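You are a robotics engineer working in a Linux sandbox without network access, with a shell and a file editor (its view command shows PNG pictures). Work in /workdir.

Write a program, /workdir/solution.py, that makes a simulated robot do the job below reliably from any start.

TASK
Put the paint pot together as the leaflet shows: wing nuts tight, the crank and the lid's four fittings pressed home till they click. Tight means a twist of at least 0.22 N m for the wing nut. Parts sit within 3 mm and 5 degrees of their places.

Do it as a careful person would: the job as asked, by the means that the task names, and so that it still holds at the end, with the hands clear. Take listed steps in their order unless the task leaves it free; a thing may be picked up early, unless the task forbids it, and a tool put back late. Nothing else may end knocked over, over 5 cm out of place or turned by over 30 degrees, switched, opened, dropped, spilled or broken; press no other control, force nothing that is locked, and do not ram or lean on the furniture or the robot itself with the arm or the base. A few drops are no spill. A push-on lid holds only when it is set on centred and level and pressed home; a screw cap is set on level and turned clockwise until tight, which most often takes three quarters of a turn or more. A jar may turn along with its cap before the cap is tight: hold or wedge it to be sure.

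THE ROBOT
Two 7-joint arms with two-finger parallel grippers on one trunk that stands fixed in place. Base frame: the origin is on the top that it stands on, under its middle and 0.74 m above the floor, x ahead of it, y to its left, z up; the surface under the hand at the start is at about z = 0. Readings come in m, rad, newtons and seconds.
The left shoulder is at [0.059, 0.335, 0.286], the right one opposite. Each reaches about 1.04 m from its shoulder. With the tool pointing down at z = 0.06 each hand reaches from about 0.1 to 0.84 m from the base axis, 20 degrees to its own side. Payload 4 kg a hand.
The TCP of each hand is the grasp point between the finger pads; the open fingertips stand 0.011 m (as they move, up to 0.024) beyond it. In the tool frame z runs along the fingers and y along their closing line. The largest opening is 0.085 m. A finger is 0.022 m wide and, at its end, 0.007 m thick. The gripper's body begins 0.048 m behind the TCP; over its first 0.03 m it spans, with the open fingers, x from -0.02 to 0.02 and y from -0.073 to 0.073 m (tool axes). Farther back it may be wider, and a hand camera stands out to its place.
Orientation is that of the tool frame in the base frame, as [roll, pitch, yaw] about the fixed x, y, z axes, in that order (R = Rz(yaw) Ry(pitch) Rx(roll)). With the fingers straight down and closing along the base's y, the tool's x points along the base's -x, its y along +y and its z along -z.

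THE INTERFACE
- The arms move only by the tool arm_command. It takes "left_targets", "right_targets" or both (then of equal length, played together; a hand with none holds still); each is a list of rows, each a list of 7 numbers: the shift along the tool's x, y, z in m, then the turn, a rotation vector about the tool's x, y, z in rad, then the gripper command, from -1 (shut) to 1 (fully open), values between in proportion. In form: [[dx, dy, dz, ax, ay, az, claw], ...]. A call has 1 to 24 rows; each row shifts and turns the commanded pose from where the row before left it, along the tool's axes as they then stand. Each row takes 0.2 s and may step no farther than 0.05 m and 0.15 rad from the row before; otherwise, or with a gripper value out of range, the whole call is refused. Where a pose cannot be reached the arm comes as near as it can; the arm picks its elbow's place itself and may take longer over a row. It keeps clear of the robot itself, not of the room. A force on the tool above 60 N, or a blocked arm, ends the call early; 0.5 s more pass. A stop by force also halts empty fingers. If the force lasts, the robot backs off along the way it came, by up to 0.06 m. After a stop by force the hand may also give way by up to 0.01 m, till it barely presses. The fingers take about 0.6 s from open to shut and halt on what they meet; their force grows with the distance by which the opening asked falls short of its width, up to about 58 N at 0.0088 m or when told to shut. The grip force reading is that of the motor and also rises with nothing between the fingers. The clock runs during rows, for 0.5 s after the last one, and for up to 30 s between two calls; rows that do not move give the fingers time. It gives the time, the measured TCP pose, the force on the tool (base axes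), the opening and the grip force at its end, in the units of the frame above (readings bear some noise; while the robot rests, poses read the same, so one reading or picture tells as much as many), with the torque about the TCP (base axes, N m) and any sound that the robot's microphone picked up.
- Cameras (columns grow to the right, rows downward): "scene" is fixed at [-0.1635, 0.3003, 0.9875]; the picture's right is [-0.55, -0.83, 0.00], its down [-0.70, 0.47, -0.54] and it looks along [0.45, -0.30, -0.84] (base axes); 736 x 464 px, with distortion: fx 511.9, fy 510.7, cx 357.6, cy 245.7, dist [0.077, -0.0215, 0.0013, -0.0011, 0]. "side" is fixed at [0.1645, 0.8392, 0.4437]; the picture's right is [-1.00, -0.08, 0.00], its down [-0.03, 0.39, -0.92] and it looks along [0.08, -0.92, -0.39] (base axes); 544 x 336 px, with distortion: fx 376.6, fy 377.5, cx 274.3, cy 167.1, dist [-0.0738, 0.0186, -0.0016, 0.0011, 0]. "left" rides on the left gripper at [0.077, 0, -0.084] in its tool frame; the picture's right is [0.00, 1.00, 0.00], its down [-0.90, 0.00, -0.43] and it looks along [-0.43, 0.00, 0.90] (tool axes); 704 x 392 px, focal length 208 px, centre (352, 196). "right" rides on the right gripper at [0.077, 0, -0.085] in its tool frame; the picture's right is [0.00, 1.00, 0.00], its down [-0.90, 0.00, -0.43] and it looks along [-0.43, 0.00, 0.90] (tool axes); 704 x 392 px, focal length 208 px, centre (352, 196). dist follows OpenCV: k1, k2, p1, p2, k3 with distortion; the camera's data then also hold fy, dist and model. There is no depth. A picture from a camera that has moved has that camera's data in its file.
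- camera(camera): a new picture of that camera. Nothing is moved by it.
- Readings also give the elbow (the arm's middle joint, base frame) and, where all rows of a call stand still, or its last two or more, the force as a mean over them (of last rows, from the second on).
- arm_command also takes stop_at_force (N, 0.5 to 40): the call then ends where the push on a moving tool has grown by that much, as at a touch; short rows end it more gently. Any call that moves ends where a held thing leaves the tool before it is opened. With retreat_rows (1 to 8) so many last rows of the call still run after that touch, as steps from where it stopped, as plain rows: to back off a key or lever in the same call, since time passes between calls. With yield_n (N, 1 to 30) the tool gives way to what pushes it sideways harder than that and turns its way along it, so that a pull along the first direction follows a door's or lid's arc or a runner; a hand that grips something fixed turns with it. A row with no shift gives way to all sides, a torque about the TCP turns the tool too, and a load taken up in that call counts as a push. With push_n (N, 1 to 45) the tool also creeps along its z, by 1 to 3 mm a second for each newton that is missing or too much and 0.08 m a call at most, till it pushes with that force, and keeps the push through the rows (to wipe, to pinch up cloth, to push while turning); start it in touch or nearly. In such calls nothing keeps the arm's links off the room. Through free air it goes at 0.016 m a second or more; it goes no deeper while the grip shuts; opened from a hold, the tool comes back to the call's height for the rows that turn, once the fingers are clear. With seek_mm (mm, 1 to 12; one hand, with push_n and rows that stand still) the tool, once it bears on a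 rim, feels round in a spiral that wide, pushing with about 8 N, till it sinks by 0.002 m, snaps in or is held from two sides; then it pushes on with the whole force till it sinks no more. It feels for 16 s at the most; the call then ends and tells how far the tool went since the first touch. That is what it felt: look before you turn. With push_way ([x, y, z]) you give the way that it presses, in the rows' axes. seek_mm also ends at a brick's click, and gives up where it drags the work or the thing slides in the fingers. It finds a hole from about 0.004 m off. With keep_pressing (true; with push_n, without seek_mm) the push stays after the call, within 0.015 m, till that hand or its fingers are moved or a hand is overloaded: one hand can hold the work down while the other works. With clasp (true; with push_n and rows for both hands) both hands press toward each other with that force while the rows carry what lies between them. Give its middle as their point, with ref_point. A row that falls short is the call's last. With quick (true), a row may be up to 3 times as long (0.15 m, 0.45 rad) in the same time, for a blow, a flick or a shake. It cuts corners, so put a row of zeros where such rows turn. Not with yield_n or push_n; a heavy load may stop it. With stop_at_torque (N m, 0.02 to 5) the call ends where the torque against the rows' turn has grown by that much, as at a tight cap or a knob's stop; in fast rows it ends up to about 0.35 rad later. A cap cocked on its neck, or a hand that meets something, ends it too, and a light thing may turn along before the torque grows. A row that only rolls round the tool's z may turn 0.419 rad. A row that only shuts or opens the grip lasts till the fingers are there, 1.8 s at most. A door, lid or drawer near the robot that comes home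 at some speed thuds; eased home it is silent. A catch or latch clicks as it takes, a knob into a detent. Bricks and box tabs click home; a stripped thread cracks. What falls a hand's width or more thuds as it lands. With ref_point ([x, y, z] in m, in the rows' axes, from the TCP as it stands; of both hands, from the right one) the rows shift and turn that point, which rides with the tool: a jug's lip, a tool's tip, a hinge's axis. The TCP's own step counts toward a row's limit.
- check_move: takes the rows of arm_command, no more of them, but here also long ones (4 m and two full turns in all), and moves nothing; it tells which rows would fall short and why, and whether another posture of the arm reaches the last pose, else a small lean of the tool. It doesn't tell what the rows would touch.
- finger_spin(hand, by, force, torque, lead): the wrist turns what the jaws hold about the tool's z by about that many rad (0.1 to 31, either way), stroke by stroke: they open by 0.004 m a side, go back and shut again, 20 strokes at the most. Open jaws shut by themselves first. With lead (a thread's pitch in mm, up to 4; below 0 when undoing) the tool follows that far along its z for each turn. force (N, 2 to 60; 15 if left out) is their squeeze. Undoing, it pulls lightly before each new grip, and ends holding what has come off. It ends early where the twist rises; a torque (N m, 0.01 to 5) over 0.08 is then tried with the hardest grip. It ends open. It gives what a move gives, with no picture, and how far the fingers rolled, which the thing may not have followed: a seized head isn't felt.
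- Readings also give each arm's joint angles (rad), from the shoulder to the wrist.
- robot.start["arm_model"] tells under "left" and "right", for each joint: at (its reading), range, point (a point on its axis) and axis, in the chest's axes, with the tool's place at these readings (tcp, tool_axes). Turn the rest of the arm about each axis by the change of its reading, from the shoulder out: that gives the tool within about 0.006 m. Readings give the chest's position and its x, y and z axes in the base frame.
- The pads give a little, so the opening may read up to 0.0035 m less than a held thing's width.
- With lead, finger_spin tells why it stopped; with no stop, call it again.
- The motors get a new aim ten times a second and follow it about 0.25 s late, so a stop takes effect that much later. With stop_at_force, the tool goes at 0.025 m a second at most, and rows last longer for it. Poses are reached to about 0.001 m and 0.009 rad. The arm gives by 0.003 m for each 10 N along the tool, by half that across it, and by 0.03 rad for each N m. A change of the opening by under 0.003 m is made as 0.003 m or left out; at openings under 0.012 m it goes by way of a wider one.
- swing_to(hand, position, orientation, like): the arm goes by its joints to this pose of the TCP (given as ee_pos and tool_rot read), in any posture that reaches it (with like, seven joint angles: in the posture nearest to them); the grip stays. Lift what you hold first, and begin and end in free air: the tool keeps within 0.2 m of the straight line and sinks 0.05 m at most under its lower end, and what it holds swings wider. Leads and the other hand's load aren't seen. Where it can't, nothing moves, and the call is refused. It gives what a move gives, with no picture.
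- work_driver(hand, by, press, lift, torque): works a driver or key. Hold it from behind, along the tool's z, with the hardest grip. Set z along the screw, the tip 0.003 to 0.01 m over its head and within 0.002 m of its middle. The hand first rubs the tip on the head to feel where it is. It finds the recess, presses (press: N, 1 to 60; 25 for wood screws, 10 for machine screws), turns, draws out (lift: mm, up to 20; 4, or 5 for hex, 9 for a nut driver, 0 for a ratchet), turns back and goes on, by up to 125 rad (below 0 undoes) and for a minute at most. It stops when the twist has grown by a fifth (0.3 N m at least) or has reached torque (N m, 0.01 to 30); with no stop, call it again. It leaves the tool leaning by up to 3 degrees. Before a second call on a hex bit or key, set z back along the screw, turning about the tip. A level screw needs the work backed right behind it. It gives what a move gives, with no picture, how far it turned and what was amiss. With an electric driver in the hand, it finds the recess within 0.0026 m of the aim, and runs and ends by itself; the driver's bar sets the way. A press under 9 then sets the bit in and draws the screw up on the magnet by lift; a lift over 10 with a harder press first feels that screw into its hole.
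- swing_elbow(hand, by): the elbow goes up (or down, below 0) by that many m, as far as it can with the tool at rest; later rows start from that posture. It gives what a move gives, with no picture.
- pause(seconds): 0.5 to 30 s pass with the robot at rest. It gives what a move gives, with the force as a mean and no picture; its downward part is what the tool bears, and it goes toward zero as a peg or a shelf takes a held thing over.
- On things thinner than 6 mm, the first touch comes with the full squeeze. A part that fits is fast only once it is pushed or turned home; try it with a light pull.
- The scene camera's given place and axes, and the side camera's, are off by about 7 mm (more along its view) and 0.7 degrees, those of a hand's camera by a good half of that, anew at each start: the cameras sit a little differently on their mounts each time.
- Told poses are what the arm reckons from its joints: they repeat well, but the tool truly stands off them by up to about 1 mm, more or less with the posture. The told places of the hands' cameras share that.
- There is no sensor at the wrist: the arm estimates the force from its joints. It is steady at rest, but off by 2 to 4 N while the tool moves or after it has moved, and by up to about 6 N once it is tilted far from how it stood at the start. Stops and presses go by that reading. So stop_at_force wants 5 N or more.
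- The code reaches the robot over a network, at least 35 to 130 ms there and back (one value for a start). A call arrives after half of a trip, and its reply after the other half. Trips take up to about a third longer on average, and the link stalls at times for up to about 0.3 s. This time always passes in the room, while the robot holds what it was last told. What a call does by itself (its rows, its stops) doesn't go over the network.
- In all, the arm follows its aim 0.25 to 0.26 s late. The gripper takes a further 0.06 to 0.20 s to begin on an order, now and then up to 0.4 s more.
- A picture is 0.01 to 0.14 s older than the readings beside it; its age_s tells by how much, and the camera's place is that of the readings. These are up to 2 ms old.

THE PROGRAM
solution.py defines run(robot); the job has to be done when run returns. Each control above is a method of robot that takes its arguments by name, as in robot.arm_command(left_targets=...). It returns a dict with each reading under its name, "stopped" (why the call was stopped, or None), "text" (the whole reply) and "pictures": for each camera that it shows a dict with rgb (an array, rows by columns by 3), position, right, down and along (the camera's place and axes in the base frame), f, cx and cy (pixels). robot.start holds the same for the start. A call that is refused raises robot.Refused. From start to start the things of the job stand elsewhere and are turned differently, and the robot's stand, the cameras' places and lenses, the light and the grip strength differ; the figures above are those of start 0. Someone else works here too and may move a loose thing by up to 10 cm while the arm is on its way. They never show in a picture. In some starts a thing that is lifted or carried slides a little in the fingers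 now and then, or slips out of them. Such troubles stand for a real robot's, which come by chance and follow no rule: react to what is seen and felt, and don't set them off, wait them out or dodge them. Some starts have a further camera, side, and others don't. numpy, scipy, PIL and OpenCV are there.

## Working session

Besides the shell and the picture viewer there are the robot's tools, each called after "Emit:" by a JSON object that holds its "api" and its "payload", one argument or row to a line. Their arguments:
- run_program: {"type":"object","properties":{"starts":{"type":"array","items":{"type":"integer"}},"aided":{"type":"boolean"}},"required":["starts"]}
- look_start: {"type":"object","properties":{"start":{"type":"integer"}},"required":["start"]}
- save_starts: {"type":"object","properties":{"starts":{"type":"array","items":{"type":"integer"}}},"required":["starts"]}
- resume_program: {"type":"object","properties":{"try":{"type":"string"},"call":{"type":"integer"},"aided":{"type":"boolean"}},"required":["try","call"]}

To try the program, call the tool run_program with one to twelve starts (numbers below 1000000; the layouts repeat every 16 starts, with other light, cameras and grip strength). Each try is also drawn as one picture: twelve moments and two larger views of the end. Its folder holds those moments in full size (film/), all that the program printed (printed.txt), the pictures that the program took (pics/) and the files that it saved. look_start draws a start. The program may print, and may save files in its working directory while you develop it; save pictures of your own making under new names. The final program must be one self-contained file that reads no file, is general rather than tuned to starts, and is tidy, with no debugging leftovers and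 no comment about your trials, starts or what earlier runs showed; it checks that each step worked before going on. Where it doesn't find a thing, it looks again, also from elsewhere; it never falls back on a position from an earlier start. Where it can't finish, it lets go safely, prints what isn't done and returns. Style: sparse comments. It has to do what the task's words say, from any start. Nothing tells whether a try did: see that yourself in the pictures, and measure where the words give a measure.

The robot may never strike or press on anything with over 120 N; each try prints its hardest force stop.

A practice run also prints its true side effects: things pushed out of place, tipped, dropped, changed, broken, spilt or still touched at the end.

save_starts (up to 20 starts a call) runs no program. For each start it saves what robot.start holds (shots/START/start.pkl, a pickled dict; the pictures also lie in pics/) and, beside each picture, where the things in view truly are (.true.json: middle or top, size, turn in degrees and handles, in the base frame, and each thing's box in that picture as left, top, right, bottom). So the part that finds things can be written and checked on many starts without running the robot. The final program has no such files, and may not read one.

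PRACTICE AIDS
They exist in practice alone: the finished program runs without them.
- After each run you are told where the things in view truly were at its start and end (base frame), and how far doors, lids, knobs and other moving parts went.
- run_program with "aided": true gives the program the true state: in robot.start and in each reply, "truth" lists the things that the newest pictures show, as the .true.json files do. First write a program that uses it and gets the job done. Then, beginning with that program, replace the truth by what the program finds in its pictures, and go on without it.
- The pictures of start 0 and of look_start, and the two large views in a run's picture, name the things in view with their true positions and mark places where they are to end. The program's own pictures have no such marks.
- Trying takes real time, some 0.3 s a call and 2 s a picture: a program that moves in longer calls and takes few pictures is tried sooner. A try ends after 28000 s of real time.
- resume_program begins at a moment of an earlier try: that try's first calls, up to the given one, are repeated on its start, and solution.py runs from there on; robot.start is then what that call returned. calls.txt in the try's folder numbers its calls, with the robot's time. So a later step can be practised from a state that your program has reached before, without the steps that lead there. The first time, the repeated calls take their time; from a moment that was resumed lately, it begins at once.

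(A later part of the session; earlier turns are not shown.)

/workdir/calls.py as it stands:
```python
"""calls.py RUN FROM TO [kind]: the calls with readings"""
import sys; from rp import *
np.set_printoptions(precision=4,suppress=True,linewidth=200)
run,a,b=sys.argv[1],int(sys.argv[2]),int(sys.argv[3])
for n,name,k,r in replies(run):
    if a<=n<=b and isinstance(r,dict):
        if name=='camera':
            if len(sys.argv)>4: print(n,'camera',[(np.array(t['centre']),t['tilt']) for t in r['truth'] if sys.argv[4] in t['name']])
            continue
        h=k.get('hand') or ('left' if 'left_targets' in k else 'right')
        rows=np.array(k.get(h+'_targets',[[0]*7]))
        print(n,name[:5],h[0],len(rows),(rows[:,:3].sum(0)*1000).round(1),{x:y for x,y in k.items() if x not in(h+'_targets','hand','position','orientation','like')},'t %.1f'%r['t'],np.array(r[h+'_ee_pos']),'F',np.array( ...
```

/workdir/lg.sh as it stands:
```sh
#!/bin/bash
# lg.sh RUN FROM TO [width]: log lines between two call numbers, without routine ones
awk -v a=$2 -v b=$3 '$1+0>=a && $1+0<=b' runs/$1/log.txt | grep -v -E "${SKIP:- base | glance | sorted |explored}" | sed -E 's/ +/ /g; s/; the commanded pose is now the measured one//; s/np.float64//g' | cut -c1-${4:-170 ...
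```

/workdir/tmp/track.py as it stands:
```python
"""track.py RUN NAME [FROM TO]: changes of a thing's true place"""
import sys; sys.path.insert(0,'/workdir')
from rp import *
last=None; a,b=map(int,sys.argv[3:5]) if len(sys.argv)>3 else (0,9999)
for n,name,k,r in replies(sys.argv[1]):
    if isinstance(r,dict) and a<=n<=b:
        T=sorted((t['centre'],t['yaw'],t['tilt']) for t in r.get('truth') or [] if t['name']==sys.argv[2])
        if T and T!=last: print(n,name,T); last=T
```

```bash
cd /workdir; cat src/a_geometry.py; ls runs | tail -20; ./lg.sh 029_start32 440 760 200
```

```text
"""Puts the paint pot together in the order of the leaflet."""
from contextlib import suppress
from functools import lru_cache, partial, reduce
from itertools import product
from types import SimpleNamespace

import cv2
import numpy as np
from scipy.linalg import block_diag
from scipy.ndimage import gaussian_filter1d
from scipy.spatial.transform import Rotation

MM = 0.001
DEG = np.pi / 180
X, Y, Z = range(3)
UP = np.array([0.0, 0.0, 1.0])
norm, inv = np.linalg.norm, np.linalg.inv


class Setback(Exception):
    """A step went wrong in a way that another try may mend."""


class Lost(Setback):
    """A part wasn't found anywhere."""


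class NoWay(Setback):
    """An arm found no free way to a posture."""


# ---------------------------------------------------------------- geometry

def shift(offset):
    offset = np.asarray(offset, float)
    pose = np.tile(np.eye(4), offset.shape[:-1] + (1, 1))
    pose[..., :3, 3] = offset
    return pose


def rise(height):
    return shift(np.multiply.outer(height, UP))


def spin(axis, angle):
    angle = np.asarray(angle, float)
    pose = np.tile(np.eye(4), angle.shape + (1, 1))
    i, j = (axis + 1) % 3, (axis + 2) % 3
    pose[..., i, i] = pose[..., j, j] = np.cos(angle)
    pose[..., j, i], pose[..., i, j] = np.sin(angle), -np.sin(angle)
    return pose


def screw(step):
    """The pose of a shift (first three numbers) and a rotation vector (last three)."""
    pose = shift(step[:3])
    pose[:3, :3] = Rotation.from_rotvec(step[3:]).as_matrix()
    return pose


def unscrew(pose):
    return np.r_[pose[:3, 3], Rotation.from_matrix(pose[:3, :3]).as_rotvec()]


def apply(pose, points):
    return points @ np.swapaxes(pose[..., :3, :3], -1, -2) + pose[..., None, :3, 3]


def between(start, end, count):
    step = unscrew(inv(start) @ end)
    return np.array([start @ screw(step * share) for share in np.linspace(0, 1, count)])


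def aimed(origin, direction):
    """A pose at origin whose z points along direction."""
    x, y, z = direction
    return shift(origin) @ spin(Z, np.arctan2(y, x)) @ spin(Y, np.arctan2(np.hypot(x, y), z))


def heading(pose):
    return np.arctan2(pose[1, 0], pose[0, 0])


def levelled(pose, height):
    return shift([*pose[:2, 3], height]) @ spin(Z, heading(pose))


def lean(pose):
    return np.arccos(np.clip(pose[..., 2, 2], -1, 1))


def wrap(angle):
    return (angle + np.pi) % (2 * np.pi) - np.pi


def circle(count):
    return np.arange(count) * 2 * np.pi / count


def prism_faces(rim, half):
    """Outward normals and offsets of an upright prism's faces, the two caps last."""
    sides = np.roll(rim, -1, 0) - rim
    normals = sides[:, ::-1] * [1, -1] / norm(sides, axis=1)[:, None]
    return (np.vstack([np.c_[normals, np.zeros(len(rim))], UP, -UP]),
            np.r_[(normals * rim).sum(1), half, half])


def crossing(normals, offsets, start, rays):
    """Where rays enter and leave a convex solid, in ray lengths."""
    slopes = rays @ normals.T + 1e-12
    lengths = (offsets - normals @ start) / slopes
    return np.where(slopes < 0, lengths, 0).max(1), np.where(slopes > 0, lengths, 1).min(1)


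class Piece:
    """A prism of one tone, round (outline: radius) or convex, perhaps bored. Sizes in mm."""

    def __init__(self, tone, outline, bottom, top, at=(0, 0), bore=0, frame=np.eye(4)):
        self.tone, self.bore, self.half, self.lowest = tone, bore * MM, (top - bottom) / 2 * MM, bottom == 0
        self.frame = frame @ shift(np.r_[at, (bottom + top) / 2] * MM)
        self.inverse = inv(self.frame)
        self.round = np.isscalar(outline)
        if self.round:
            self.radius = outline * MM
            angles = circle(24 if outline < 12 else 72)
            rim = self.radius * np.c_[np.cos(angles), np.sin(angles)]
        else:
            rim = np.array(outline) * MM
        self.normals, self.offsets = prism_faces(rim, self.half)
        self.corners = apply(self.frame, np.array(
            [(x, y, z) for z in (-self.half, self.half) for x, y in rim]))
        self.middle = self.corners.mean(0)
        self.reach = norm(self.corners - self.middle, axis=1).max()

    def distance(self, points):
        local = apply(self.inverse, points)
        radial = np.hypot(local[:, 0], local[:, 1])
        side = radial - self.radius if self.round else (local @ self.normals[:-2].T - self.offsets[:-2]).max(1)
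        if self.bore:
            side = np.maximum(side, self.bore - radial)
        cap = np.abs(local[:, 2]) - self.half
        return (np.hypot(np.maximum(side, 0), np.maximum(cap, 0))
                + np.minimum(np.maximum(side, cap), 0))

    def blocks(self, eye, points):
        """Which of the points it hides from the eye."""
        start = apply(self.inverse, eye[None])[0]
        rays = apply(self.inverse, points) - start
        enter, leave = crossing(self.normals, self.offsets - 0.0002, start, rays)
        if not self.bore:
            return enter < leave
        first, last = crossing(self.normals[:-2], self.bore + 0.0002, start, rays)
        return (enter < leave) & ((enter < first) | (leave > last))

    def skin(self):
        rims = self.corners.reshape(2, -1, 3)[:, ::2 if self.round else 1]
        return np.linspace(rims[0], rims[1], 2 + int(self.half / 0.008)).reshape(-1, 3)


def box(tone, x, y, z, **options):
    return Piece(tone, [(x[0], y[0]), (x[1], y[0]), (x[1], y[1]), (x[0], y[1])], *z, **options)


def rod(start, end, radius):
    line = np.subtract(end, start)
    return Piece(None, radius / MM, 0, norm(line) / MM, frame=aimed(start, line))


class Body:
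    """Pieces that move together. Its pose is None while it isn't known where it is.

    Marks only show on it. Rests are the ways in which it lies, as a tip and a roll in degrees.
    """

    def __init__(self, name, pieces, pose=None, marks=(), rests=((0, 0),), round_=False):
        self.name, self.pieces, self.pose, self.marks, self.round = name, pieces, pose, list(marks), round_
        self.corners = np.vstack([piece.corners for piece in pieces])
        self.middle = (self.corners.min(0) + self.corners.max(0)) / 2
        self.reach = norm(self.corners - self.middle, axis=1).max()
        self.bounds = np.array([p.middle for p in pieces]), np.array([p.reach for p in pieces])
        turns = [spin(Y, tip * DEG) @ spin(Z, roll * DEG) for tip, roll in rests]
        self.rests = [shift(-apply(turn, self.middle[None])[0] * [1, 1, 0] - UP * apply(turn, self.corners)[:, 2].min())
                      @ turn for turn in turns]

    def centre(self, pose=None):
        return apply(self.pose if pose is None else pose, self.middle[None])[0]


def distances(bodies, points, radii=0.0, limit=0.05):
    """Room between spheres and the nearest of the bodies, up to limit."""
    flat = points.reshape(-1, 3)
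    radii = np.broadcast_to(radii, points.shape[:-1]).ravel()
    room = np.full(len(flat), limit)
    low, high = flat.min(0), flat.max(0)
    slack = radii.max() + limit
    for body in bodies:
        centre = body.centre()
        if norm(centre - np.clip(centre, low, high)) > body.reach + slack:
            continue
        local = apply(inv(body.pose), flat)
        square = (local * local).sum(1)
        for piece in body.pieces:
            apart = square - 2 * local @ piece.middle + piece.middle @ piece.middle
            near = np.flatnonzero(apart < (piece.reach + radii + limit) ** 2)
            if len(near):
                room[near] = np.minimum(room[near], piece.distance(local[near]) - radii[near])
    return room.reshape(points.shape[:-1])


def in_line_of_sight(centres, radii, eye, points):
    """For each point and each sphere, whether the line from the eye to the point meets it."""
    rays, centres = points - eye, centres - eye
    lengths = norm(rays, axis=1)[:, None]
    along = rays @ centres.T / lengths
    nearest = np.clip(along, 0, lengths)
    return (centres * centres).sum(1) - 2 * nearest * along + nearest ** 2 < radii ** 2


def hidden(bodies, eye, points):
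    """Which of the points lie behind one of the bodies."""
    result = np.zeros(len(points), bool)
    for body in bodies:
        start, local = apply(inv(body.pose), eye[None])[0], apply(inv(body.pose), points)
        near = in_line_of_sight(*body.bounds, start, local)
        for k in np.flatnonzero(near.any(0)):
            asked = near[:, k] & ~result
            result[asked] = body.pieces[k].blocks(start, local[asked])
    return result
028_start14
028_start15
028_start4
028_start5
028_start6
028_start7
028_start8
028_start9
029_start32
029_start33
029_start34
029_start35
029_start37
029_start38
029_start39
029_start41
029_start43
029_start44
029_start46
029_start47
 442 810 132 sits washer 3 [ 0.414 -0.207 0.126] 0.73 err [-0. -0.1 -0. ] tilt 3/0
 442 810 132 holds washer 3 aside 0.6 high 0.4 lean 2.6
 442 810 132 == CHECK nut 1 0
 453 836 136 confirm nut 1 [0.168 0.13 0.008] 0.88 [[0.85, 0.82], [0.91, 0.78]] err [-0.4 0.3 -0.2] tilt 90/90
 453 836 136 holds nut 1 aside 303.5 high -127.8 lean 90.2
 453 836 138 detour [6.4 7. 6.1 7.3 7.6 7.5 7.2 6.9 6.3 6.3 6.3 7.3]
 453 836 138 pick nut 1 right cost 6.9 tilts [18. 75.] open 53 touch True
 457 846 139 hover nut 1 [0.167 0.131 0.008] 0.86 0.76 err [-0.7 0.9 -0.2] tilt 90/90
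 460 851 139 touch dz -0.5
 462 853 139 gripped nut 1 gap 36.7 of 36.6
 472 876 140 held nut 1 [ 0.295 -0.144 0.182] 0.78 [[0.86, 0.92], [0.74, 0.75]] slid [ 1.1 1.2 -1.4 -0. 0. 0.1] err [ 0.6 0.7 -0.6] tilt 0/2
 476 879 141 held nut 1 [ 0.294 -0.145 0.158] 0.79 [[0.86, 0.92], [0.77, 0.75]] slid [ 0.3 0.1 -0.4 -0. -0. 0. ] err [ 0.1 0.9 -1.1] tilt 0/2
 478 883 141 !! nut 1: the nut 1 has twisted in the fingers
 479 884 141 >> arm_command [] stopped in row 1 (right hand): the held thing left the tool
 481 887 141 !! the nut 1 slipped out of the fingers
 481 887 141 == CHECK nut 1 1
 490 902 142 turn nut 1 240 max 0.28 median 0.21
 490 902 146 confirm nut 1 [ 0.268 -0.171 0.026] 0.57 [[0.57, 0.75], [0.0, 0.0]] err [ -19.6 -13.7 -120.4] tilt 92/0
 490 902 148 confirm nut 1 [ 0.162 -0.249 0.008] 0.95 [[0.89, 0.54], [0.95, 0.2]] err [ 1.5 0.2 -0.2] tilt 90/90
 509 948 157 confirm nut 1 [ 0.161 -0.249 0.008] 0.86 [[0.95, 0.76], [0.77, 0.74]] err [ 0.2 -0.2 -0.2] tilt 90/90
 509 948 157 holds nut 1 aside 169.1 high -126.4 lean 90.1
 509 948 158 pick nut 1 left cost 4.2 tilts [30. 60.] open 53 touch True
 513 958 158 hover nut 1 [ 0.161 -0.25 0.008] 0.93 0.64 err [ 0.4 -1. -0.1] tilt 90/90
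 518 965 158 gripped nut 1 gap 36.5 of 37.2
 529 990 159 !! nut 1: the pot isn't where it was
 530 992 159 == CHECK nut 1 2
 538 1000 160 !! nut 1: the pot isn't where it was
 539 1003 160 == CHECK nut 1 3
 547 1011 161 !! nut 1: the pot isn't where it was
 553 1025 162 lowered nut 1 above 4.9 [0.8 1.9 0.5] True
 564 1040 164 !! the pot wasn't found
 564 1040 164 == CHECK nut 1 4
 571 1052 165 turn nut 1 0 max 0.71 median 0.48
 571 1052 166 confirm nut 1 [0.45 0.076 0.023] 0.67 [[0.68, 0.88], [0.72, 0.8]] err [-0.2 -0.4 -0.2] tilt 0/0
 571 1052 166 holds nut 1 aside 269.7 high -121.9 lean 0.1
 571 1052 167 pick nut 1 left cost 0.8 tilts [0. 0.] open 53 touch False
 574 1058 167 hover nut 1 [0.45 0.076 0.023] 0.7 0.85 err [-0.4 -0.5 -0.3] tilt 0/0
 578 1063 167 gripped nut 1 gap 36.5 of 37.2
 587 1081 168 !! nut 1: the pot isn't where it was
 588 1084 169 == CHECK nut 1 5
 596 1092 170 !! nut 1: the pot isn't where it was
 597 1095 170 == CHECK nut 1 6
 605 1103 172 !! nut 1: the pot isn't where it was
 611 1117 172 lowered nut 1 above 8.4 [-1.2 1.8 1.7] True
 621 1128 174 !! the pot wasn't found
 621 1128 174 == CHECK nut 1 7
 627 1138 175 turn nut 1 210 max 0.41 median 0.33
 627 1138 176 confirm nut 1 [0.449 0.077 0.023] 0.76 [[0.71, 0.89], [0.75, 0.76]] err [ 0.1 0.3 -0.2] tilt 0/0
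 627 1138 176 holds nut 1 aside 270.7 high -121.9 lean 0.1
 627 1138 176 pick nut 1 left cost 1.0 tilts [0. 0.] open 53 touch False
 630 1151 176 hover nut 1 [0.449 0.077 0.023] 0.71 0.83 err [ 0.1 0.1 -0.2] tilt 0/0
 634 1157 176 gripped nut 1 gap 36.5 of 37.2
 643 1171 178 !! nut 1: the pot isn't where it was
 644 1173 178 == CHECK nut 1 8
 652 1186 179 !! nut 1: the pot isn't where it was
 653 1188 179 == CHECK nut 1 9
 661 1199 181 !! nut 1: the pot isn't where it was
 667 1214 181 lowered nut 1 above 5.2 [0.2 1.7 0.7] True
 678 1228 183 !! the pot wasn't found
 678 1228 183 == CHECK nut 1 10
 686 1241 184 turn nut 1 0 max 0.59 median 0.52
 686 1241 185 confirm nut 1 [0.45 0.076 0.023] 0.83 [[0.88, 0.92], [0.82, 0.77]] err [ 0. -0.4 -0.3] tilt 0/0
 686 1241 185 holds nut 1 aside 269.8 high -121.9 lean 0.1
 686 1241 187 detour [1. 1. 1.7 1.3 0.7 0.7 0.7 0.9 1.7 0.8 0.7 0.7]
 686 1241 187 pick nut 1 left cost 1.6 tilts [0. 0.] open 53 touch False
 689 1254 187 hover nut 1 [0.45 0.076 0.023] 0.66 0.83 err [-0.4 -0.3 -0.3] tilt 0/0
 693 1259 187 gripped nut 1 gap 36.5 of 37.2
 697 1277 187 lowered nut 1 above 5.5 [0.3 0.3 0.6] True
 701 1282 187 == CHECK nut 1 11
 708 1291 188 turn nut 1 0 max 0.81 median 0.62
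 708 1291 190 confirm nut 1 [0.45 0.076 0.023] 0.8 [[0.85, 0.92], [0.68, 0.8]] err [-0.4 -0.1 -0.2] tilt 0/0
 708 1291 190 holds nut 1 aside 269.8 high -121.9 lean 0.1
 708 1291 191 detour [0.9 1. 1.8 1.3 0.7 0.7 0.6 0.9 1.8 1.3 0.7 0.6]
 708 1291 191 pick nut 1 left cost 1.6 tilts [0. 0.] open 53 touch False
 711 1303 191 hover nut 1 [0.449 0.076 0.023] 0.69 0.85 err [-0.7 -0.1 -0.3] tilt 0/0
 715 1309 191 gripped nut 1 gap 36.5 of 37.2
 719 1327 191 lowered nut 1 above 4.7 [-0.4 1.1 1.7] True
 723 1332 191 == CHECK nut 1 12
 730 1340 192 turn nut 1 0 max 0.78 median 0.60
 730 1340 194 confirm nut 1 [0.449 0.076 0.023] 0.8 [[0.85, 0.92], [0.76, 0.73]] err [ 0. -0.7 -0.2] tilt 0/0
 730 1340 194 holds nut 1 aside 269.9 high -121.9 lean 0.1
 730 1340 194 pick nut 1 left cost 1.2 tilts [0. 0.] open 38 touch False
 733 1354 194 hover nut 1 [0.449 0.076 0.023] 0.7 0.84 err [-0.2 -0.6 -0.3] tilt 0/0
 737 1359 194 gripped nut 1 gap 14.9 of 21.6
 738 1360 194 >> arm_command [] stopped in row 2 (left hand): the held thing left the tool
 740 1364 194 !! nut 1: the nut 1 slipped out of the fingers
 746 1372 196 !! the pot wasn't found
 746 1372 196 == CHECK nut 1 13
```

```bash
cd /workdir; python3 calls.py 029_start32 470 492; cd tmp; python3 track.py 029_start32 'paint pot'; python3 track.py 029_start32 'pot lid' 440 800;  python3 track.py 029_start32 'wing nut' 440 600; cat raw.py
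```

```text
473 arm_c r 1 [1.1 0.6 0.2] {'stop_at_force': 12} t 877.7 [ 0.286  -0.1275  0.1892] F [-2.6 -0.9 -2.3] gap 0.0367 
474 arm_c r 1 [-24.1   0.    6.6] {'stop_at_force': 12} t 879.3 [ 0.2862 -0.1275  0.1638] F [-1.4 -0.4 -1.9] gap 0.0367 
477 arm_c r 1 [ 0.  -0.3 -0.3] {'stop_at_force': 12} t 881.0 [ 0.2863 -0.1275  0.1639] F [-1.2 -0.8 -2. ] gap 0.0367 
478 arm_c r 4 [-16.4  -0.    4.4] {'stop_at_force': 7} t 882.7 [ 0.2864 -0.1245  0.151 ] F [ 0.3  5.8 -0.1] gap 0.0223 stopped in row 4 (right hand):
479 arm_c r 3 [ 58.6   0.9 -15.9] {'stop_at_force': 15} t 883.8 [ 0.2859 -0.1272  0.1671] F [-1.3 -3.2 -2.8] gap 0.0 stopped in row 1 (right hand):
480 arm_c r 1 [0. 0. 0.] {} t 885.0 [ 0.2861 -0.1268  0.1672] F [-0.2 -0.8 -2.2] gap 0.0288 
481 arm_c r 2 [ 38.6  -0.2 -10.9] {'stop_at_force': 10} t 887.2 [ 0.2865 -0.1272  0.2081] F [-1.9 -0.2 -2.1] gap 0.0288 
482 swing l 1 [0 0 0] {} t 891.0 [0.3798 0.4    0.4602] F [ 2.3 -0.1 -0.7] gap 0.0276 
483 swing r 1 [0 0 0] {} t 894.0 [ 0.2636 -0.0925  0.3005] F [ 1.5 -0.4 -0.8] gap 0.0288 
484 swing r 1 [0 0 0] {} t 895.8 [ 0.2641 -0.0929  0.1996] F [-0.1  2.2 -0.3] gap 0.0288 
485 pause r 1 [0 0 0] {'seconds': 0.5} t 896.9 [ 0.2641 -0.0928  0.2   ] F [-0.1  2.2 -0.3] gap 0.0288 
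487 swing r 1 [0 0 0] {} t 899.8 [ 0.3309 -0.1057  0.2465] F [ 0.   0.9 -1.2] gap 0.0288 
488 swing r 1 [0 0 0] {} t 900.9 [ 0.3308 -0.1059  0.2064] F [0.2 1.4 0.4] gap 0.0288 
489 pause r 1 [0 0 0] {'seconds': 0.5} t 902.0 [ 0.3306 -0.1059  0.2063] F [0.1 1.6 0.2] gap 0.0288 
491 swing r 1 [0 0 0] {} t 911.9 [ 0.231  -0.0353  0.1998] F [-0.3  0.5 -1.6] gap 0.0288 
492 pause r 1 [0 0 0] {'seconds': 0.5} t 913.0 [ 0.2312 -0.0354  0.1998] F [-0.3  0.5 -1.5] gap 0.0288 
0 start [([0.37, -0.145, 0.078], -90.0, 0)]
478 arm_command [([0.365, -0.145, 0.078], -84.0, 0)]
479 arm_command [([0.364, -0.147, 0.078], -82.0, 0)]
440 arm_command [([0.37, -0.145, 0.136], -89.0, 0)]
478 arm_command [([0.365, -0.145, 0.136], -84.0, 0)]
479 arm_command [([0.364, -0.147, 0.136], -82.0, 0)]
440 arm_command [([0.161, -0.249, 0.008], -161.0, 90), ([0.168, 0.13, 0.008], -146.0, 90), ([0.29, -0.316, 0.02], -177.0, 90)]
462 arm_command [([0.161, -0.249, 0.008], -161.0, 90), ([0.169, 0.13, 0.008], -146.0, 91), ([0.29, -0.316, 0.02], -177.0, 90)]
463 arm_command [([0.161, -0.249, 0.008], -161.0, 90), ([0.169, 0.129, 0.093], -146.0, 91), ([0.29, -0.316, 0.02], -177.0, 90)]
464 swing_to [([0.161, -0.249, 0.008], -161.0, 90), ([0.29, -0.316, 0.02], -177.0, 90), ([0.294, -0.146, 0.284], 34.0, 2)]
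465 swing_to [([0.161, -0.249, 0.008], -161.0, 90), ([0.29, -0.316, 0.02], -177.0, 90), ([0.294, -0.145, 0.183], 34.0, 2)]
468 swing_to [([0.161, -0.249, 0.008], -161.0, 90), ([0.29, -0.316, 0.02], -177.0, 90), ([0.294, -0.146, 0.183], 34.0, 2)]
469 pause [([0.161, -0.249, 0.008], -161.0, 90), ([0.29, -0.316, 0.02], -177.0, 90), ([0.294, -0.145, 0.183], 34.0, 2)]
473 arm_command [([0.161, -0.249, 0.008], -161.0, 90), ([0.29, -0.316, 0.02], -177.0, 90), ([0.294, -0.146, 0.184], 34.0, 2)]
474 arm_command [([0.161, -0.249, 0.008], -161.0, 90), ([0.29, -0.316, 0.02], -177.0, 90), ([0.294, -0.146, 0.159], 34.0, 2)]
477 arm_command [([0.161, -0.249, 0.008], -161.0, 90), ([0.29, -0.316, 0.02], -177.0, 90), ([0.294, -0.146, 0.159], 33.0, 1)]
478 arm_command [([0.161, -0.249, 0.008], -161.0, 90), ([0.289, -0.152, 0.146], 42.0, 0), ([0.29, -0.316, 0.02], -177.0, 90)]
479 arm_command [([0.161, -0.249, 0.008], -161.0, 90), ([0.288, -0.157, 0.146], -13.0, 0), ([0.29, -0.316, 0.02], -177.0, 90)]
480 arm_command [([0.161, -0.249, 0.008], -161.0, 90), ([0.288, -0.157, 0.146], -3.0, 0), ([0.29, -0.316, 0.02], -177.0, 90)]
519 arm_command [([0.161, -0.249, 0.093], -161.0, 90), ([0.288, -0.157, 0.146], -3.0, 0), ([0.29, -0.316, 0.02], -177.0, 90)]
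521 swing_to [([0.164, -0.256, 0.188], -161.0, 90), ([0.288, -0.157, 0.146], -3.0, 0), ([0.29, -0.316, 0.02], -177.0, 90)]
522 swing_to [([0.288, -0.157, 0.146], -3.0, 0), ([0.29, -0.316, 0.02], -177.0, 90), ([0.294, -0.144, 0.445], -30.0, 1)]
523 swing_to [([0.288, -0.157, 0.146], -3.0, 0), ([0.29, -0.316, 0.02], -177.0, 90), ([0.294, -0.145, 0.184], -30.0, 1)]
525 swing_to [([0.288, -0.157, 0.146], -3.0, 0), ([0.29, -0.316, 0.02], -177.0, 90), ([0.294, -0.145, 0.185], -30.0, 1)]
530 arm_command [([0.288, -0.157, 0.146], -3.0, 0), ([0.29, -0.316, 0.02], -177.0, 90), ([0.294, -0.145, 0.207], -30.0, 1)]
531 swing_to [([0.288, -0.157, 0.146], -3.0, 0), ([0.29, -0.316, 0.02], -177.0, 90), ([0.294, -0.145, 0.206], -30.0, 1)]
532 swing_to [([0.288, -0.157, 0.146], -3.0, 0), ([0.29, -0.316, 0.02], -177.0, 90), ([0.295, -0.144, 0.185], -30.0, 1)]
533 camera [([0.288, -0.157, 0.146], -3.0, 0), ([0.29, -0.316, 0.02], -177.0, 90), ([0.294, -0.144, 0.185], -30.0, 1)]
539 arm_command [([0.288, -0.157, 0.146], -3.0, 0), ([0.29, -0.316, 0.02], -177.0, 90), ([0.294, -0.144, 0.207], -30.0, 1)]
540 swing_to [([0.288, -0.157, 0.146], -3.0, 0), ([0.29, -0.316, 0.02], -177.0, 90), ([0.294, -0.145, 0.207], -30.0, 1)]
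541 swing_to [([0.288, -0.157, 0.146], -3.0, 0), ([0.29, -0.316, 0.02], -177.0, 90), ([0.294, -0.145, 0.185], -29.0, 1)]
542 camera [([0.288, -0.157, 0.146], -3.0, 0), ([0.29, -0.316, 0.02], -177.0, 90), ([0.294, -0.145, 0.185], -30.0, 1)]
548 arm_command [([0.288, -0.157, 0.146], -3.0, 0), ([0.29, -0.316, 0.02], -177.0, 90), ([0.294, -0.144, 0.207], -30.0, 1)]
550 swing_to [([0.288, -0.157, 0.146], -3.0, 0), ([0.29, -0.316, 0.02], -177.0, 90), ([0.295, -0.144, 0.306], -30.0, 1)]
551 swing_to [([0.288, -0.157, 0.146], -3.0, 0), ([0.29, -0.316, 0.02], -177.0, 90), ([0.45, 0.077, 0.083], -30.0, 1)]
552 arm_command [([0.288, -0.157, 0.146], -3.0, 0), ([0.29, -0.316, 0.02], -177.0, 90), ([0.45, 0.076, 0.049], -30.0, 1)]
553 arm_command [([0.288, -0.157, 0.146], -3.0, 0), ([0.29, -0.316, 0.02], -177.0, 90), ([0.45, 0.076, 0.024], -30.0, 1)]
555 arm_command [([0.288, -0.157, 0.146], -3.0, 0), ([0.29, -0.316, 0.02], -177.0, 90), ([0.45, 0.076, 0.023], -30.0, 0)]
579 arm_command [([0.288, -0.157, 0.146], -3.0, 0), ([0.29, -0.316, 0.02], -177.0, 90), ([0.449, 0.076, 0.106], -29.0, 0)]
580 swing_to [([0.288, -0.157, 0.146], -3.0, 0), ([0.29, -0.316, 0.02], -177.0, 90), ([0.294, -0.145, 0.283], -44.0, 1)]
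581 swing_to [([0.288, -0.157, 0.146], -3.0, 0), ([0.29, -0.316, 0.02], -177.0, 90), ([0.294, -0.144, 0.182], -44.0, 0)]
582 camera [([0.288, -0.157, 0.146], -3.0, 0), ([0.29, -0.316, 0.02], -177.0, 90), ([0.294, -0.144, 0.183], -44.0, 0)]
588 arm_command [([0.288, -0.157, 0.146], -3.0, 0), ([0.29, -0.316, 0.02], -177.0, 90), ([0.295, -0.144, 0.205], -44.0, 0)]
590 swing_to [([0.288, -0.157, 0.146], -3.0, 0), ([0.29, -0.316, 0.02], -177.0, 90), ([0.295, -0.144, 0.182], -44.0, 0)]
592 swing_to [([0.288, -0.157, 0.146], -3.0, 0), ([0.29, -0.316, 0.02], -177.0, 90), ([0.295, -0.144, 0.183], -44.0, 0)]
597 arm_command [([0.288, -0.157, 0.146], -3.0, 0), ([0.29, -0.316, 0.02], -177.0, 90), ([0.295, -0.144, 0.205], -44.0, 0)]
598 swing_to [([0.288, -0.157, 0.146], -3.0, 0), ([0.29, -0.316, 0.02], -177.0, 90), ([0.295, -0.144, 0.204], -44.0, 0)]
599 swing_to [([0.288, -0.157, 0.146], -3.0, 0), ([0.29, -0.316, 0.02], -177.0, 90), ([0.294, -0.144, 0.182], -44.0, 0)]
"""raw.py RUN:N ... : plain pictures taken at call N (or the last before)"""
import sys; sys.path.insert(0,'/workdir')
from rp import *
T=[]
for a in sys.argv[1:]:
    run,n=a.split(':'); n=max(k for k in files(run) if k<=int(n)); im=rgb(run,n); cv2.putText(im,f'{run[4:]}:{n}',(5,20),0,0.6,(255,255,0),1); T.append(im)
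T+=[0*T[0]]*(len(T)%2)
cv2.imwrite('/workdir/tmp/v.png',np.vstack([np.hstack(T[i:i+2]) for i in range(0,len(T),2)])[...,::-1])
```

```bash
cd /workdir; grep -n -E "valve" runs/029_start39/log.txt | sed -E 's/ +/ /g' | cut -c1-170 | head -40; cd tmp; python3 track.py 029_start39 'relief valve'
```

```text
12: 22 46 36 sorted valve [0.155 0.291 0.008] 0.71 err [-3.1 -0.6 0.3] tilt 87/86
39: 49 142 48 explored valve [0.156 0.293 0.008] 0.73 err [-2.1 0.6 -0.1] tilt 87/86
368: 706 1697 156 == CHECK valve 0
371: 713 1711 158 sorted valve [0.156 0.293 0.008] 0.49 err [ 47.5 -75.2 -0.3] tilt 81/87
372: 713 1711 161 confirm valve [0.156 0.293 0.008] 0.48 [[0.81, 0.75], [0.03, 0.91]] err [ 47. -74.8 -0.1] tilt 86/87
373: 713 1711 162 sorted valve [0.156 0.293 0.008] 0.49 err [ 47.5 -75.2 -0.3] tilt 81/87
374: 713 1711 165 confirm valve [0.156 0.293 0.008] 0.48 [[0.81, 0.75], [0.03, 0.91]] err [ 47. -74.8 -0.1] tilt 86/87
378: 722 1732 167 sorted valve None False 
379: 739 1774 186 sorted valve [0.113 0.367 0.017] 0.69 err [ 3.6 -0.9 8.9] tilt 89/87
384: 746 1806 189 sorted valve [0.111 0.369 0.013] 0.44 err [2.2 0.9 5.1] tilt 80/87
385: 746 1806 190 confirm valve [0.109 0.369 0.008] 0.72 [[0.71, 0.77], [0.74, 0.66]] err [-0.5 0.9 -0.1] tilt 86/87
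386: 746 1806 190 holds valve aside 449.7 high -115.2 lean 86.0
387: 746 1806 195 !! valve: no grasp reaches the valve
388: 746 1806 195 == CHECK valve 1
391: 753 1826 198 sorted valve [0.108 0.381 0.021] 0.53 err [-0.6 13.5 13.3] tilt 99/87
392: 753 1826 201 confirm valve [0.109 0.38 0.021] 0.54 [[0.71, 0.8], [0.18, 0.78]] err [-0.4 12. 13.2] tilt 106/87
393: 753 1826 202 sorted valve [0.108 0.382 0.021] 0.41 err [-0.6 14.1 12.8] tilt 92/87
394: 753 1826 205 confirm valve [0.108 0.381 0.022] 0.51 [[0.69, 0.83], [0.15, 0.77]] err [-0.5 13.3 13.6] tilt 100/87
398: 762 1852 207 sorted valve None False 
399: 779 1886 226 sorted valve [0.114 0.369 0.019] 0.53 err [ 4.7 1.3 11.2] tilt 85/87
404: 786 1919 229 sorted valve [0.116 0.366 0.019] 0.54 err [ 6.7 -2.1 11.3] tilt 87/87
405: 786 1919 230 confirm valve [0.108 0.369 0.008] 0.78 [[0.7, 0.73], [0.86, 0.62]] err [-0.8 1.2 -0.1] tilt 86/87
406: 786 1919 230 holds valve aside 450.2 high -115.2 lean 86.0
407: 786 1919 235 !! valve: no grasp reaches the valve
408: 786 1919 235 == CHECK valve 2
411: 793 1936 237 sorted valve [0.108 0.379 0.02 ] 0.55 err [-1.2 11.4 11.6] tilt 96/87
412: 793 1936 239 confirm valve [0.108 0.378 0.019] 0.55 [[0.16, 0.69], [0.77, 0.78]] err [-1.2 10.2 10.6] tilt 96/87
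413: 793 1936 240 sorted valve [0.108 0.379 0.019] 0.54 err [-1.2 11.3 11.5] tilt 96/87
414: 793 1936 241 confirm valve [0.108 0.378 0.019] 0.55 [[0.17, 0.7], [0.76, 0.78]] err [-1.2 10.3 10.7] tilt 96/87
418: 802 1955 243 sorted valve [0.11 0.373 0.018] 0.61 err [1.3 4.9 9.5] tilt 91/87
421: 808 1968 246 sorted valve [0.119 0.368 0.021] 0.43 err [ 9.8 -0.3 12.8] tilt 75/87
422: 808 1968 247 confirm valve [0.119 0.368 0.021] 0.43 [[0.7, 0.79], [0.08, 0.87]] err [ 9.8 -0.4 13. ] tilt 75/87
423: 808 1968 248 sorted valve [0.119 0.368 0.021] 0.43 err [ 9.9 -0.2 12.8] tilt 75/87
424: 808 1968 250 confirm valve [0.119 0.368 0.021] 0.44 [[0.69, 0.79], [0.08, 0.87]] err [ 9.8 -0.4 13. ] tilt 75/87
425: 825 2005 264 sorted valve [0.111 0.369 0.02 ] 0.37 err [ 1.7 1.4 11.5] tilt 85/87
430: 832 2030 265 sorted valve [0.114 0.371 0.017] 0.48 err [5.4 3.4 9.1] tilt 87/87
431: 832 2030 266 confirm valve [0.108 0.369 0.008] 0.68 [[0.6, 0.74], [0.77, 0.68]] err [-1. 1.4 -0.1] tilt 86/87
432: 832 2030 266 holds valve aside 450.5 high -115.2 lean 86.0
433: 832 2030 271 !! valve: no grasp reaches the valve
434: 832 2030 271 == CHECK valve 3
0 start [([0.158, 0.292, 0.008], 78.0, 86)]
711 swing_to [([0.109, 0.368, 0.008], -169.0, 87)]
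```

```bash
cd /workdir; ./lg.sh 029_start46 630 830 180; cd tmp; python3 track.py 029_start46 'wing nut' 640 830 | tail -12
```

```text
 643 1382 203 turn nut 3 350 max 0.30 median 0.23
 643 1382 207 confirm nut 3 [0.422 0.403 0.008] 0.6 [[0.54, 0.37], [0.61, 0.2]] err [ 57.5 436.1 -132.2] tilt 90/0
 643 1382 211 confirm nut 3 [0.42 0.396 0.007] 0.36 [[0.38, 0.65], [0.4, 0.44]] err [ 55.7 429. -132.8] tilt 116/0
 688 1497 258 !! nut 3: the nut 3 wasn't found
 688 1497 258 == CHECK nut 3 1
 709 1554 262 turn nut 3 280 max 0.29 median 0.26
 709 1554 267 confirm nut 3 [0.417 0.401 0.011] 0.56 [[0.25, 0.23], [0.69, 0.44]] err [ 52.7 433.6 -129.4] tilt 73/0
 709 1554 271 confirm nut 3 [0.419 0.402 0.013] 0.51 [[0.38, 0.2], [0.57, 0.34]] err [ 54.9 435.3 -127.2] tilt 70/0
 729 1594 280 confirm nut 3 [0.421 0.402 0.008] 0.53 [[0.36, 0.37], [0.61, 0.4]] err [ 57.2 435.2 -132.2] tilt 90/0
 761 1678 311 confirm nut 3 [0.197 0.29 0.014] 0.52 [[0.52, 0.42], [0.51, 0.47]] err [-167. 322.5 -125.5] tilt 109/0
 761 1678 316 confirm nut 3 [0.181 0.293 0.022] 0.48 [[0.55, 0.38], [0.41, 0.35]] err [-182.6 326. -118.1] tilt 51/0
 791 1757 344 confirm nut 3 [0.2 0.287 0.02 ] 0.43 [[0.45, 0.61], [0.34, 0.65]] err [-163.8 320.4 -120.3] tilt 90/0
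 791 1757 345 !! nut 3: the nut 3 wasn't found
 791 1757 345 == CHECK nut 3 2
 808 1789 348 turn nut 3 140 max 0.39 median 0.33
 808 1789 352 confirm nut 3 [0.425 0.392 0.021] 0.49 [[0.51, 0.65], [0.45, 0.75]] err [ 61.2 425.1 -119.1] tilt 59/0
 808 1789 356 confirm nut 3 [0.425 0.396 0.011] 0.43 [[0.4, 0.42], [0.45, 0.52]] err [ 60.5 429. -129.3] tilt 23/0
 825 1826 361 turn nut 3 340 max 0.24 median 0.16
 825 1826 364 confirm nut 3 [0.189 0.285 0.02 ] 0.62 [[0.48, 0.37], [0.77, 0.33]] err [-174.5 318. -119.9] tilt 63/0
 825 1826 364 holds nut 3 aside 477.5 high -118.9 lean 63.0
 825 1826 365 pick nut 3 right cost 1.6 tilts [15. 15.] open 33 touch True
 828 1836 365 hover nut 3 [0.189 0.285 0.02 ] 0.44 0.36 err [-174.8 318. -119.9] tilt 63/0
 828 1836 365 !! nut 3: the nut 3 isn't where it was
 828 1836 365 == CHECK nut 3 3
640 swing_to [([0.244, -0.095, 0.14], -31.0, 0), ([0.258, -0.108, 0.131], -143.0, 111), ([0.364, -0.033, 0.14], -17.0, 0)]
```

```bash
cd /workdir; ./lg.sh 029_start46 480 645 180; cd tmp; python3 track.py 029_start46 'wing nut' 0 640 | cut -c1-200 | tail -32
```

```text
 481 880 181 hover nut 1 [0.419 0.122 0.019] 0.95 0.77 err [ 0.6 0.4 -0.3] tilt 116/116
 484 885 181 touch dz -0.2
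 486 887 181 gripped nut 1 gap 36.9 of 37.2
 490 905 182 lowered nut 1 above 5.5 [-0.9 0.8 1.9] True
 494 909 182 == CHECK nut 1 3
 501 919 184 confirm nut 1 [0.421 0.125 0.019] 0.82 [[0.88, 0.77], [0.76, 0.82]] err [ 0.8 -0.9 -0.3] tilt 116/115
 501 919 184 holds nut 1 aside 281.6 high -111.0 lean 115.9
 501 919 184 pick nut 1 left cost 5.9 tilts [56. 60.] open 53 touch True
 505 931 184 hover nut 1 [0.421 0.125 0.019] 0.87 0.77 err [ 0.5 -0.6 -0.3] tilt 116/115
 508 936 184 touch dz -0.4
 510 938 184 gripped nut 1 gap 36.9 of 37.2
 513 944 185 REFUSED 3
 522 961 186 held nut 1 [ 0.244 -0.094 0.185] 0.67 [[0.76, 0.79], [0.58, 0.69]] slid [-0.1 0. 0.1 -0. 0. -0. ] err [1. 0.4 0.6] tilt 0/1
 526 964 186 held nut 1 [ 0.245 -0.094 0.161] 0.69 [[0.68, 0.81], [0.7, 0.68]] slid [-0.1 0.6 1.2 -0.1 -0. 0. ] err [1.2 0.2 1.6] tilt 1/0
 528 967 186 lowered nut 1 above 1.7 [-2.8 -3. 5.9] True
 534 971 187 sits nut 1 [ 0.245 -0.095 0.146] 0.64 err [1.3 0.3 0.2] tilt 1/0
 534 971 187 holds nut 1 aside 1.0 high 0.5 lean 0.6
 534 971 187 == CHECK turn_nut nut 1 0
 540 982 187 bearing 181 peak 0.93 median 0.06
 540 982 187 wings nut 1 [ 0.245 -0.096 0.146] 1.0 heading -30 [-143.0, -30.0, -79.0] err [ 0.8 -0.8 0.3] tilt 0/0
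 544 1008 187 spin nut 1 6.28 None dz -1.4 [-1.2 -0.1 1.9]
 547 1035 187 spin nut 1 6.28 None dz -0.5 [-0.2 -0.1 0.8]
 550 1068 187 spin nut 1 6.28 None dz -1.2 [-0.1 0. -0.2]
 553 1102 187 spin nut 1 6.28 None dz -0.9 [-1.3 -0.1 1.1]
 556 1136 187 spin nut 1 6.28 None dz -1.0 [-1.7 0. 1.2]
 557 1136 187 == CHECK nut 2 0
 565 1151 190 confirm nut 2 [ 0.198 -0.078 0.02 ] 0.8 [[0.85, 0.77], [0.75, 0.78]] err [ 0.3 -1.2 -0.2] tilt 90/90
 565 1151 190 holds nut 2 aside 172.3 high -115.3 lean 90.0
 565 1151 190 pick nut 2 left cost 5.3 tilts [17. 75.] open 53 touch True
 568 1158 190 hover nut 2 [ 0.198 -0.078 0.02 ] 0.79 0.81 err [ 0.1 -1.3 -0.2] tilt 90/90
 571 1163 190 touch dz -0.5
 573 1165 190 gripped nut 2 gap 36.9 of 36.6
 583 1183 192 held nut 2 [ 0.364 -0.036 0.186] 0.69 [[0.7, 0.8], [0.68, 0.76]] slid [-0.1 -1.4 1.1 -0.1 0.1 -0. ] err [ 0.4 -0.7 0.6] tilt 0/0
 587 1186 192 held nut 2 [ 0.366 -0.034 0.16 ] 0.67 [[0.67, 0.84], [0.66, 0.74]] slid [-0.1 0.6 -0.4 -0. 0. -0.1] err [ 0.7 -0.1 0.4] tilt 0/0
 589 1189 192 lowered nut 2 above 7.5 [-4.2 -3.1 4.7] True
 590 1190 192 lowered nut 2 above -0.6 [-9.1 -2.9 10.1] False
 596 1194 193 sits nut 2 [ 0.365 -0.033 0.146] 0.68 err [ 1.1 -0.1 0.1] tilt 3/0
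 596 1194 193 holds nut 2 aside 1.1 high -0.0 lean 2.9
 596 1194 193 == CHECK turn_nut nut 2 0
 602 1205 193 bearing 176 peak 0.64 median 0.07
 602 1205 193 wings nut 2 [ 0.366 -0.035 0.146] -4.0 heading -21 [-143.0, -31.0, -17.0] err [ 1.9 -2.2 -0.4] tilt 0/0
 606 1231 193 spin nut 2 6.28 None dz -0.8 [-0.7 -0.7 0.7]
 609 1258 193 spin nut 2 6.28 None dz -1.0 [-2.3 -0.8 0.6]
 612 1285 193 spin nut 2 6.28 None dz -0.7 [-0.2 0.2 0.7]
 615 1311 193 spin nut 2 6.28 None dz -1.4 [-1.5 0.5 1.2]
 618 1338 193 spin nut 2 6.28 None dz -1.1 [-0.6 -0.2 0.5]
 619 1339 193 == CHECK nut 3 0
 627 1350 194 turn nut 3 20 max 0.35 median 0.25
 627 1350 198 confirm nut 3 [0.424 0.397 0.008] 0.43 [[0.5, 0.35], [0.37, 0.4]] err [ 59.8 430.1 -132.3] tilt 35/0
 643 1382 203 turn nut 3 350 max 0.30 median 0.23
 643 1382 207 confirm nut 3 [0.422 0.403 0.008] 0.6 [[0.54, 0.37], [0.61, 0.2]] err [ 57.5 436.1 -132.2] tilt 90/0
 643 1382 211 confirm nut 3 [0.42 0.396 0.007] 0.36 [[0.38, 0.65], [0.4, 0.44]] err [ 55.7 429. -132.8] tilt 116/0
508 arm_command [([0.198, -0.077, 0.02], -79.0, 90), ([0.258, -0.107, 0.131], -143.0, 116), ([0.42, 0.126, 0.019], 149.0, 116)]
509 arm_command [([0.198, -0.077, 0.02], -79.0, 90), ([0.258, -0.107, 0.131], -143.0, 116), ([0.42, 0.126, 0.019], 149.0, 115)]
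510 arm_command [([0.198, -0.077, 0.02], -79.0, 90), ([0.258, -0.107, 0.131], -143.0, 116), ([0.421, 0.125, 0.019], 149.0, 115)]
511 arm_command [([0.198, -0.077, 0.02], -79.0, 90), ([0.258, -0.107, 0.131], -143.0, 116), ([0.421, 0.125, 0.104], 149.0, 115)]
512 swing_to [([0.198, -0.077, 0.02], -79.0, 90), ([0.258, -0.107, 0.131], -143.0, 116), ([0.424, 0.127, 0.281], 149.0, 115)]
514 swing_to [([0.198, -0.077, 0.02], -79.0, 90), ([0.258, -0.107, 0.131], -143.0, 116), ([0.339, -0.02, 0.243], -125.0, 78)]
515 swing_to [([0.198, -0.077, 0.02], -79.0, 90), ([0.243, -0.094, 0.184], -30.0, 1), ([0.258, -0.107, 0.131], -143.0, 116)]
523 arm_command [([0.198, -0.077, 0.02], -79.0, 90), ([0.245, -0.095, 0.185], -30.0, 0), ([0.258, -0.107, 0.131], -143.0, 116)]
524 arm_command [([0.198, -0.077, 0.02], -79.0, 90), ([0.244, -0.094, 0.159], -30.0, 0), ([0.258, -0.107, 0.131], -143.0, 116)]
527 arm_command [([0.198, -0.077, 0.02], -79.0, 90), ([0.244, -0.096, 0.158], -30.0, 1), ([0.258, -0.107, 0.131], -143.0, 116)]
528 arm_command [([0.198, -0.077, 0.02], -79.0, 90), ([0.244, -0.095, 0.146], -30.0, 0), ([0.258, -0.108, 0.131], -143.0, 116)]
544 finger_spin [([0.198, -0.077, 0.02], -79.0, 90), ([0.244, -0.095, 0.145], -30.0, 0), ([0.258, -0.108, 0.131], -143.0, 116)]
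547 finger_spin [([0.198, -0.077, 0.02], -79.0, 90), ([0.244, -0.095, 0.144], -30.0, 0), ([0.258, -0.108, 0.131], -143.0, 116)]
550 finger_spin [([0.198, -0.077, 0.02], -79.0, 90), ([0.244, -0.095, 0.142], -30.0, 0), ([0.258, -0.108, 0.131], -143.0, 112)]
553 finger_spin [([0.198, -0.077, 0.02], -79.0, 90), ([0.244, -0.095, 0.141], -31.0, 0), ([0.258, -0.108, 0.131], -143.0, 110)]
556 finger_spin [([0.198, -0.077, 0.02], -79.0, 90), ([0.244, -0.095, 0.14], -31.0, 0), ([0.258, -0.108, 0.131], -143.0, 109)]
573 arm_command [([0.198, -0.078, 0.02], -79.0, 90), ([0.244, -0.095, 0.14], -31.0, 0), ([0.258, -0.108, 0.131], -143.0, 109)]
574 arm_command [([0.199, -0.078, 0.105], -79.0, 90), ([0.244, -0.095, 0.14], -31.0, 0), ([0.258, -0.108, 0.131], -143.0, 109)]
575 swing_to [([0.2, -0.078, 0.206], -78.0, 90), ([0.244, -0.095, 0.14], -31.0, 0), ([0.258, -0.108, 0.131], -143.0, 109)]
576 swing_to [([0.244, -0.095, 0.14], -31.0, 0), ([0.258, -0.108, 0.131], -143.0, 109), ([0.364, -0.035, 0.365], -16.0, 0)]
577 swing_to [([0.244, -0.095, 0.14], -31.0, 0), ([0.258, -0.108, 0.131], -143.0, 109), ([0.363, -0.035, 0.185], -16.0, 0)]
578 camera [([0.244, -0.095, 0.14], -31.0, 0), ([0.258, -0.108, 0.131], -143.0, 109), ([0.364, -0.035, 0.185], -16.0, 0)]
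584 arm_command [([0.244, -0.095, 0.14], -31.0, 0), ([0.258, -0.108, 0.131], -143.0, 109), ([0.365, -0.034, 0.185], -16.0, 0)]
585 arm_command [([0.244, -0.095, 0.14], -31.0, 0), ([0.258, -0.108, 0.131], -143.0, 109), ([0.365, -0.034, 0.16], -16.0, 0)]
588 arm_command [([0.244, -0.095, 0.14], -31.0, 0), ([0.258, -0.108, 0.131], -143.0, 109), ([0.366, -0.033, 0.16], -17.0, 0)]
589 arm_command [([0.244, -0.095, 0.14], -31.0, 0), ([0.258, -0.108, 0.131], -143.0, 109), ([0.365, -0.034, 0.154], -17.0, 0)]
590 arm_command [([0.244, -0.095, 0.14], -31.0, 0), ([0.258, -0.108, 0.131], -143.0, 109), ([0.364, -0.033, 0.146], -17.0, 0)]
606 finger_spin [([0.244, -0.095, 0.14], -31.0, 0), ([0.258, -0.108, 0.131], -143.0, 110), ([0.364, -0.033, 0.145], -17.0, 0)]
609 finger_spin [([0.244, -0.095, 0.14], -31.0, 0), ([0.258, -0.108, 0.131], -143.0, 110), ([0.364, -0.033, 0.143], -17.0, 0)]
612 finger_spin [([0.244, -0.095, 0.14], -31.0, 0), ([0.258, -0.108, 0.131], -143.0, 110), ([0.364, -0.033, 0.142], -17.0, 0)]
615 finger_spin [([0.244, -0.095, 0.14], -31.0, 0), ([0.258, -0.108, 0.131], -143.0, 110), ([0.364, -0.033, 0.141], -17.0, 0)]
618 finger_spin [([0.244, -0.095, 0.14], -31.0, 0), ([0.258, -0.108, 0.131], -143.0, 111), ([0.364, -0.033, 0.14], -17.0, 0)]
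```

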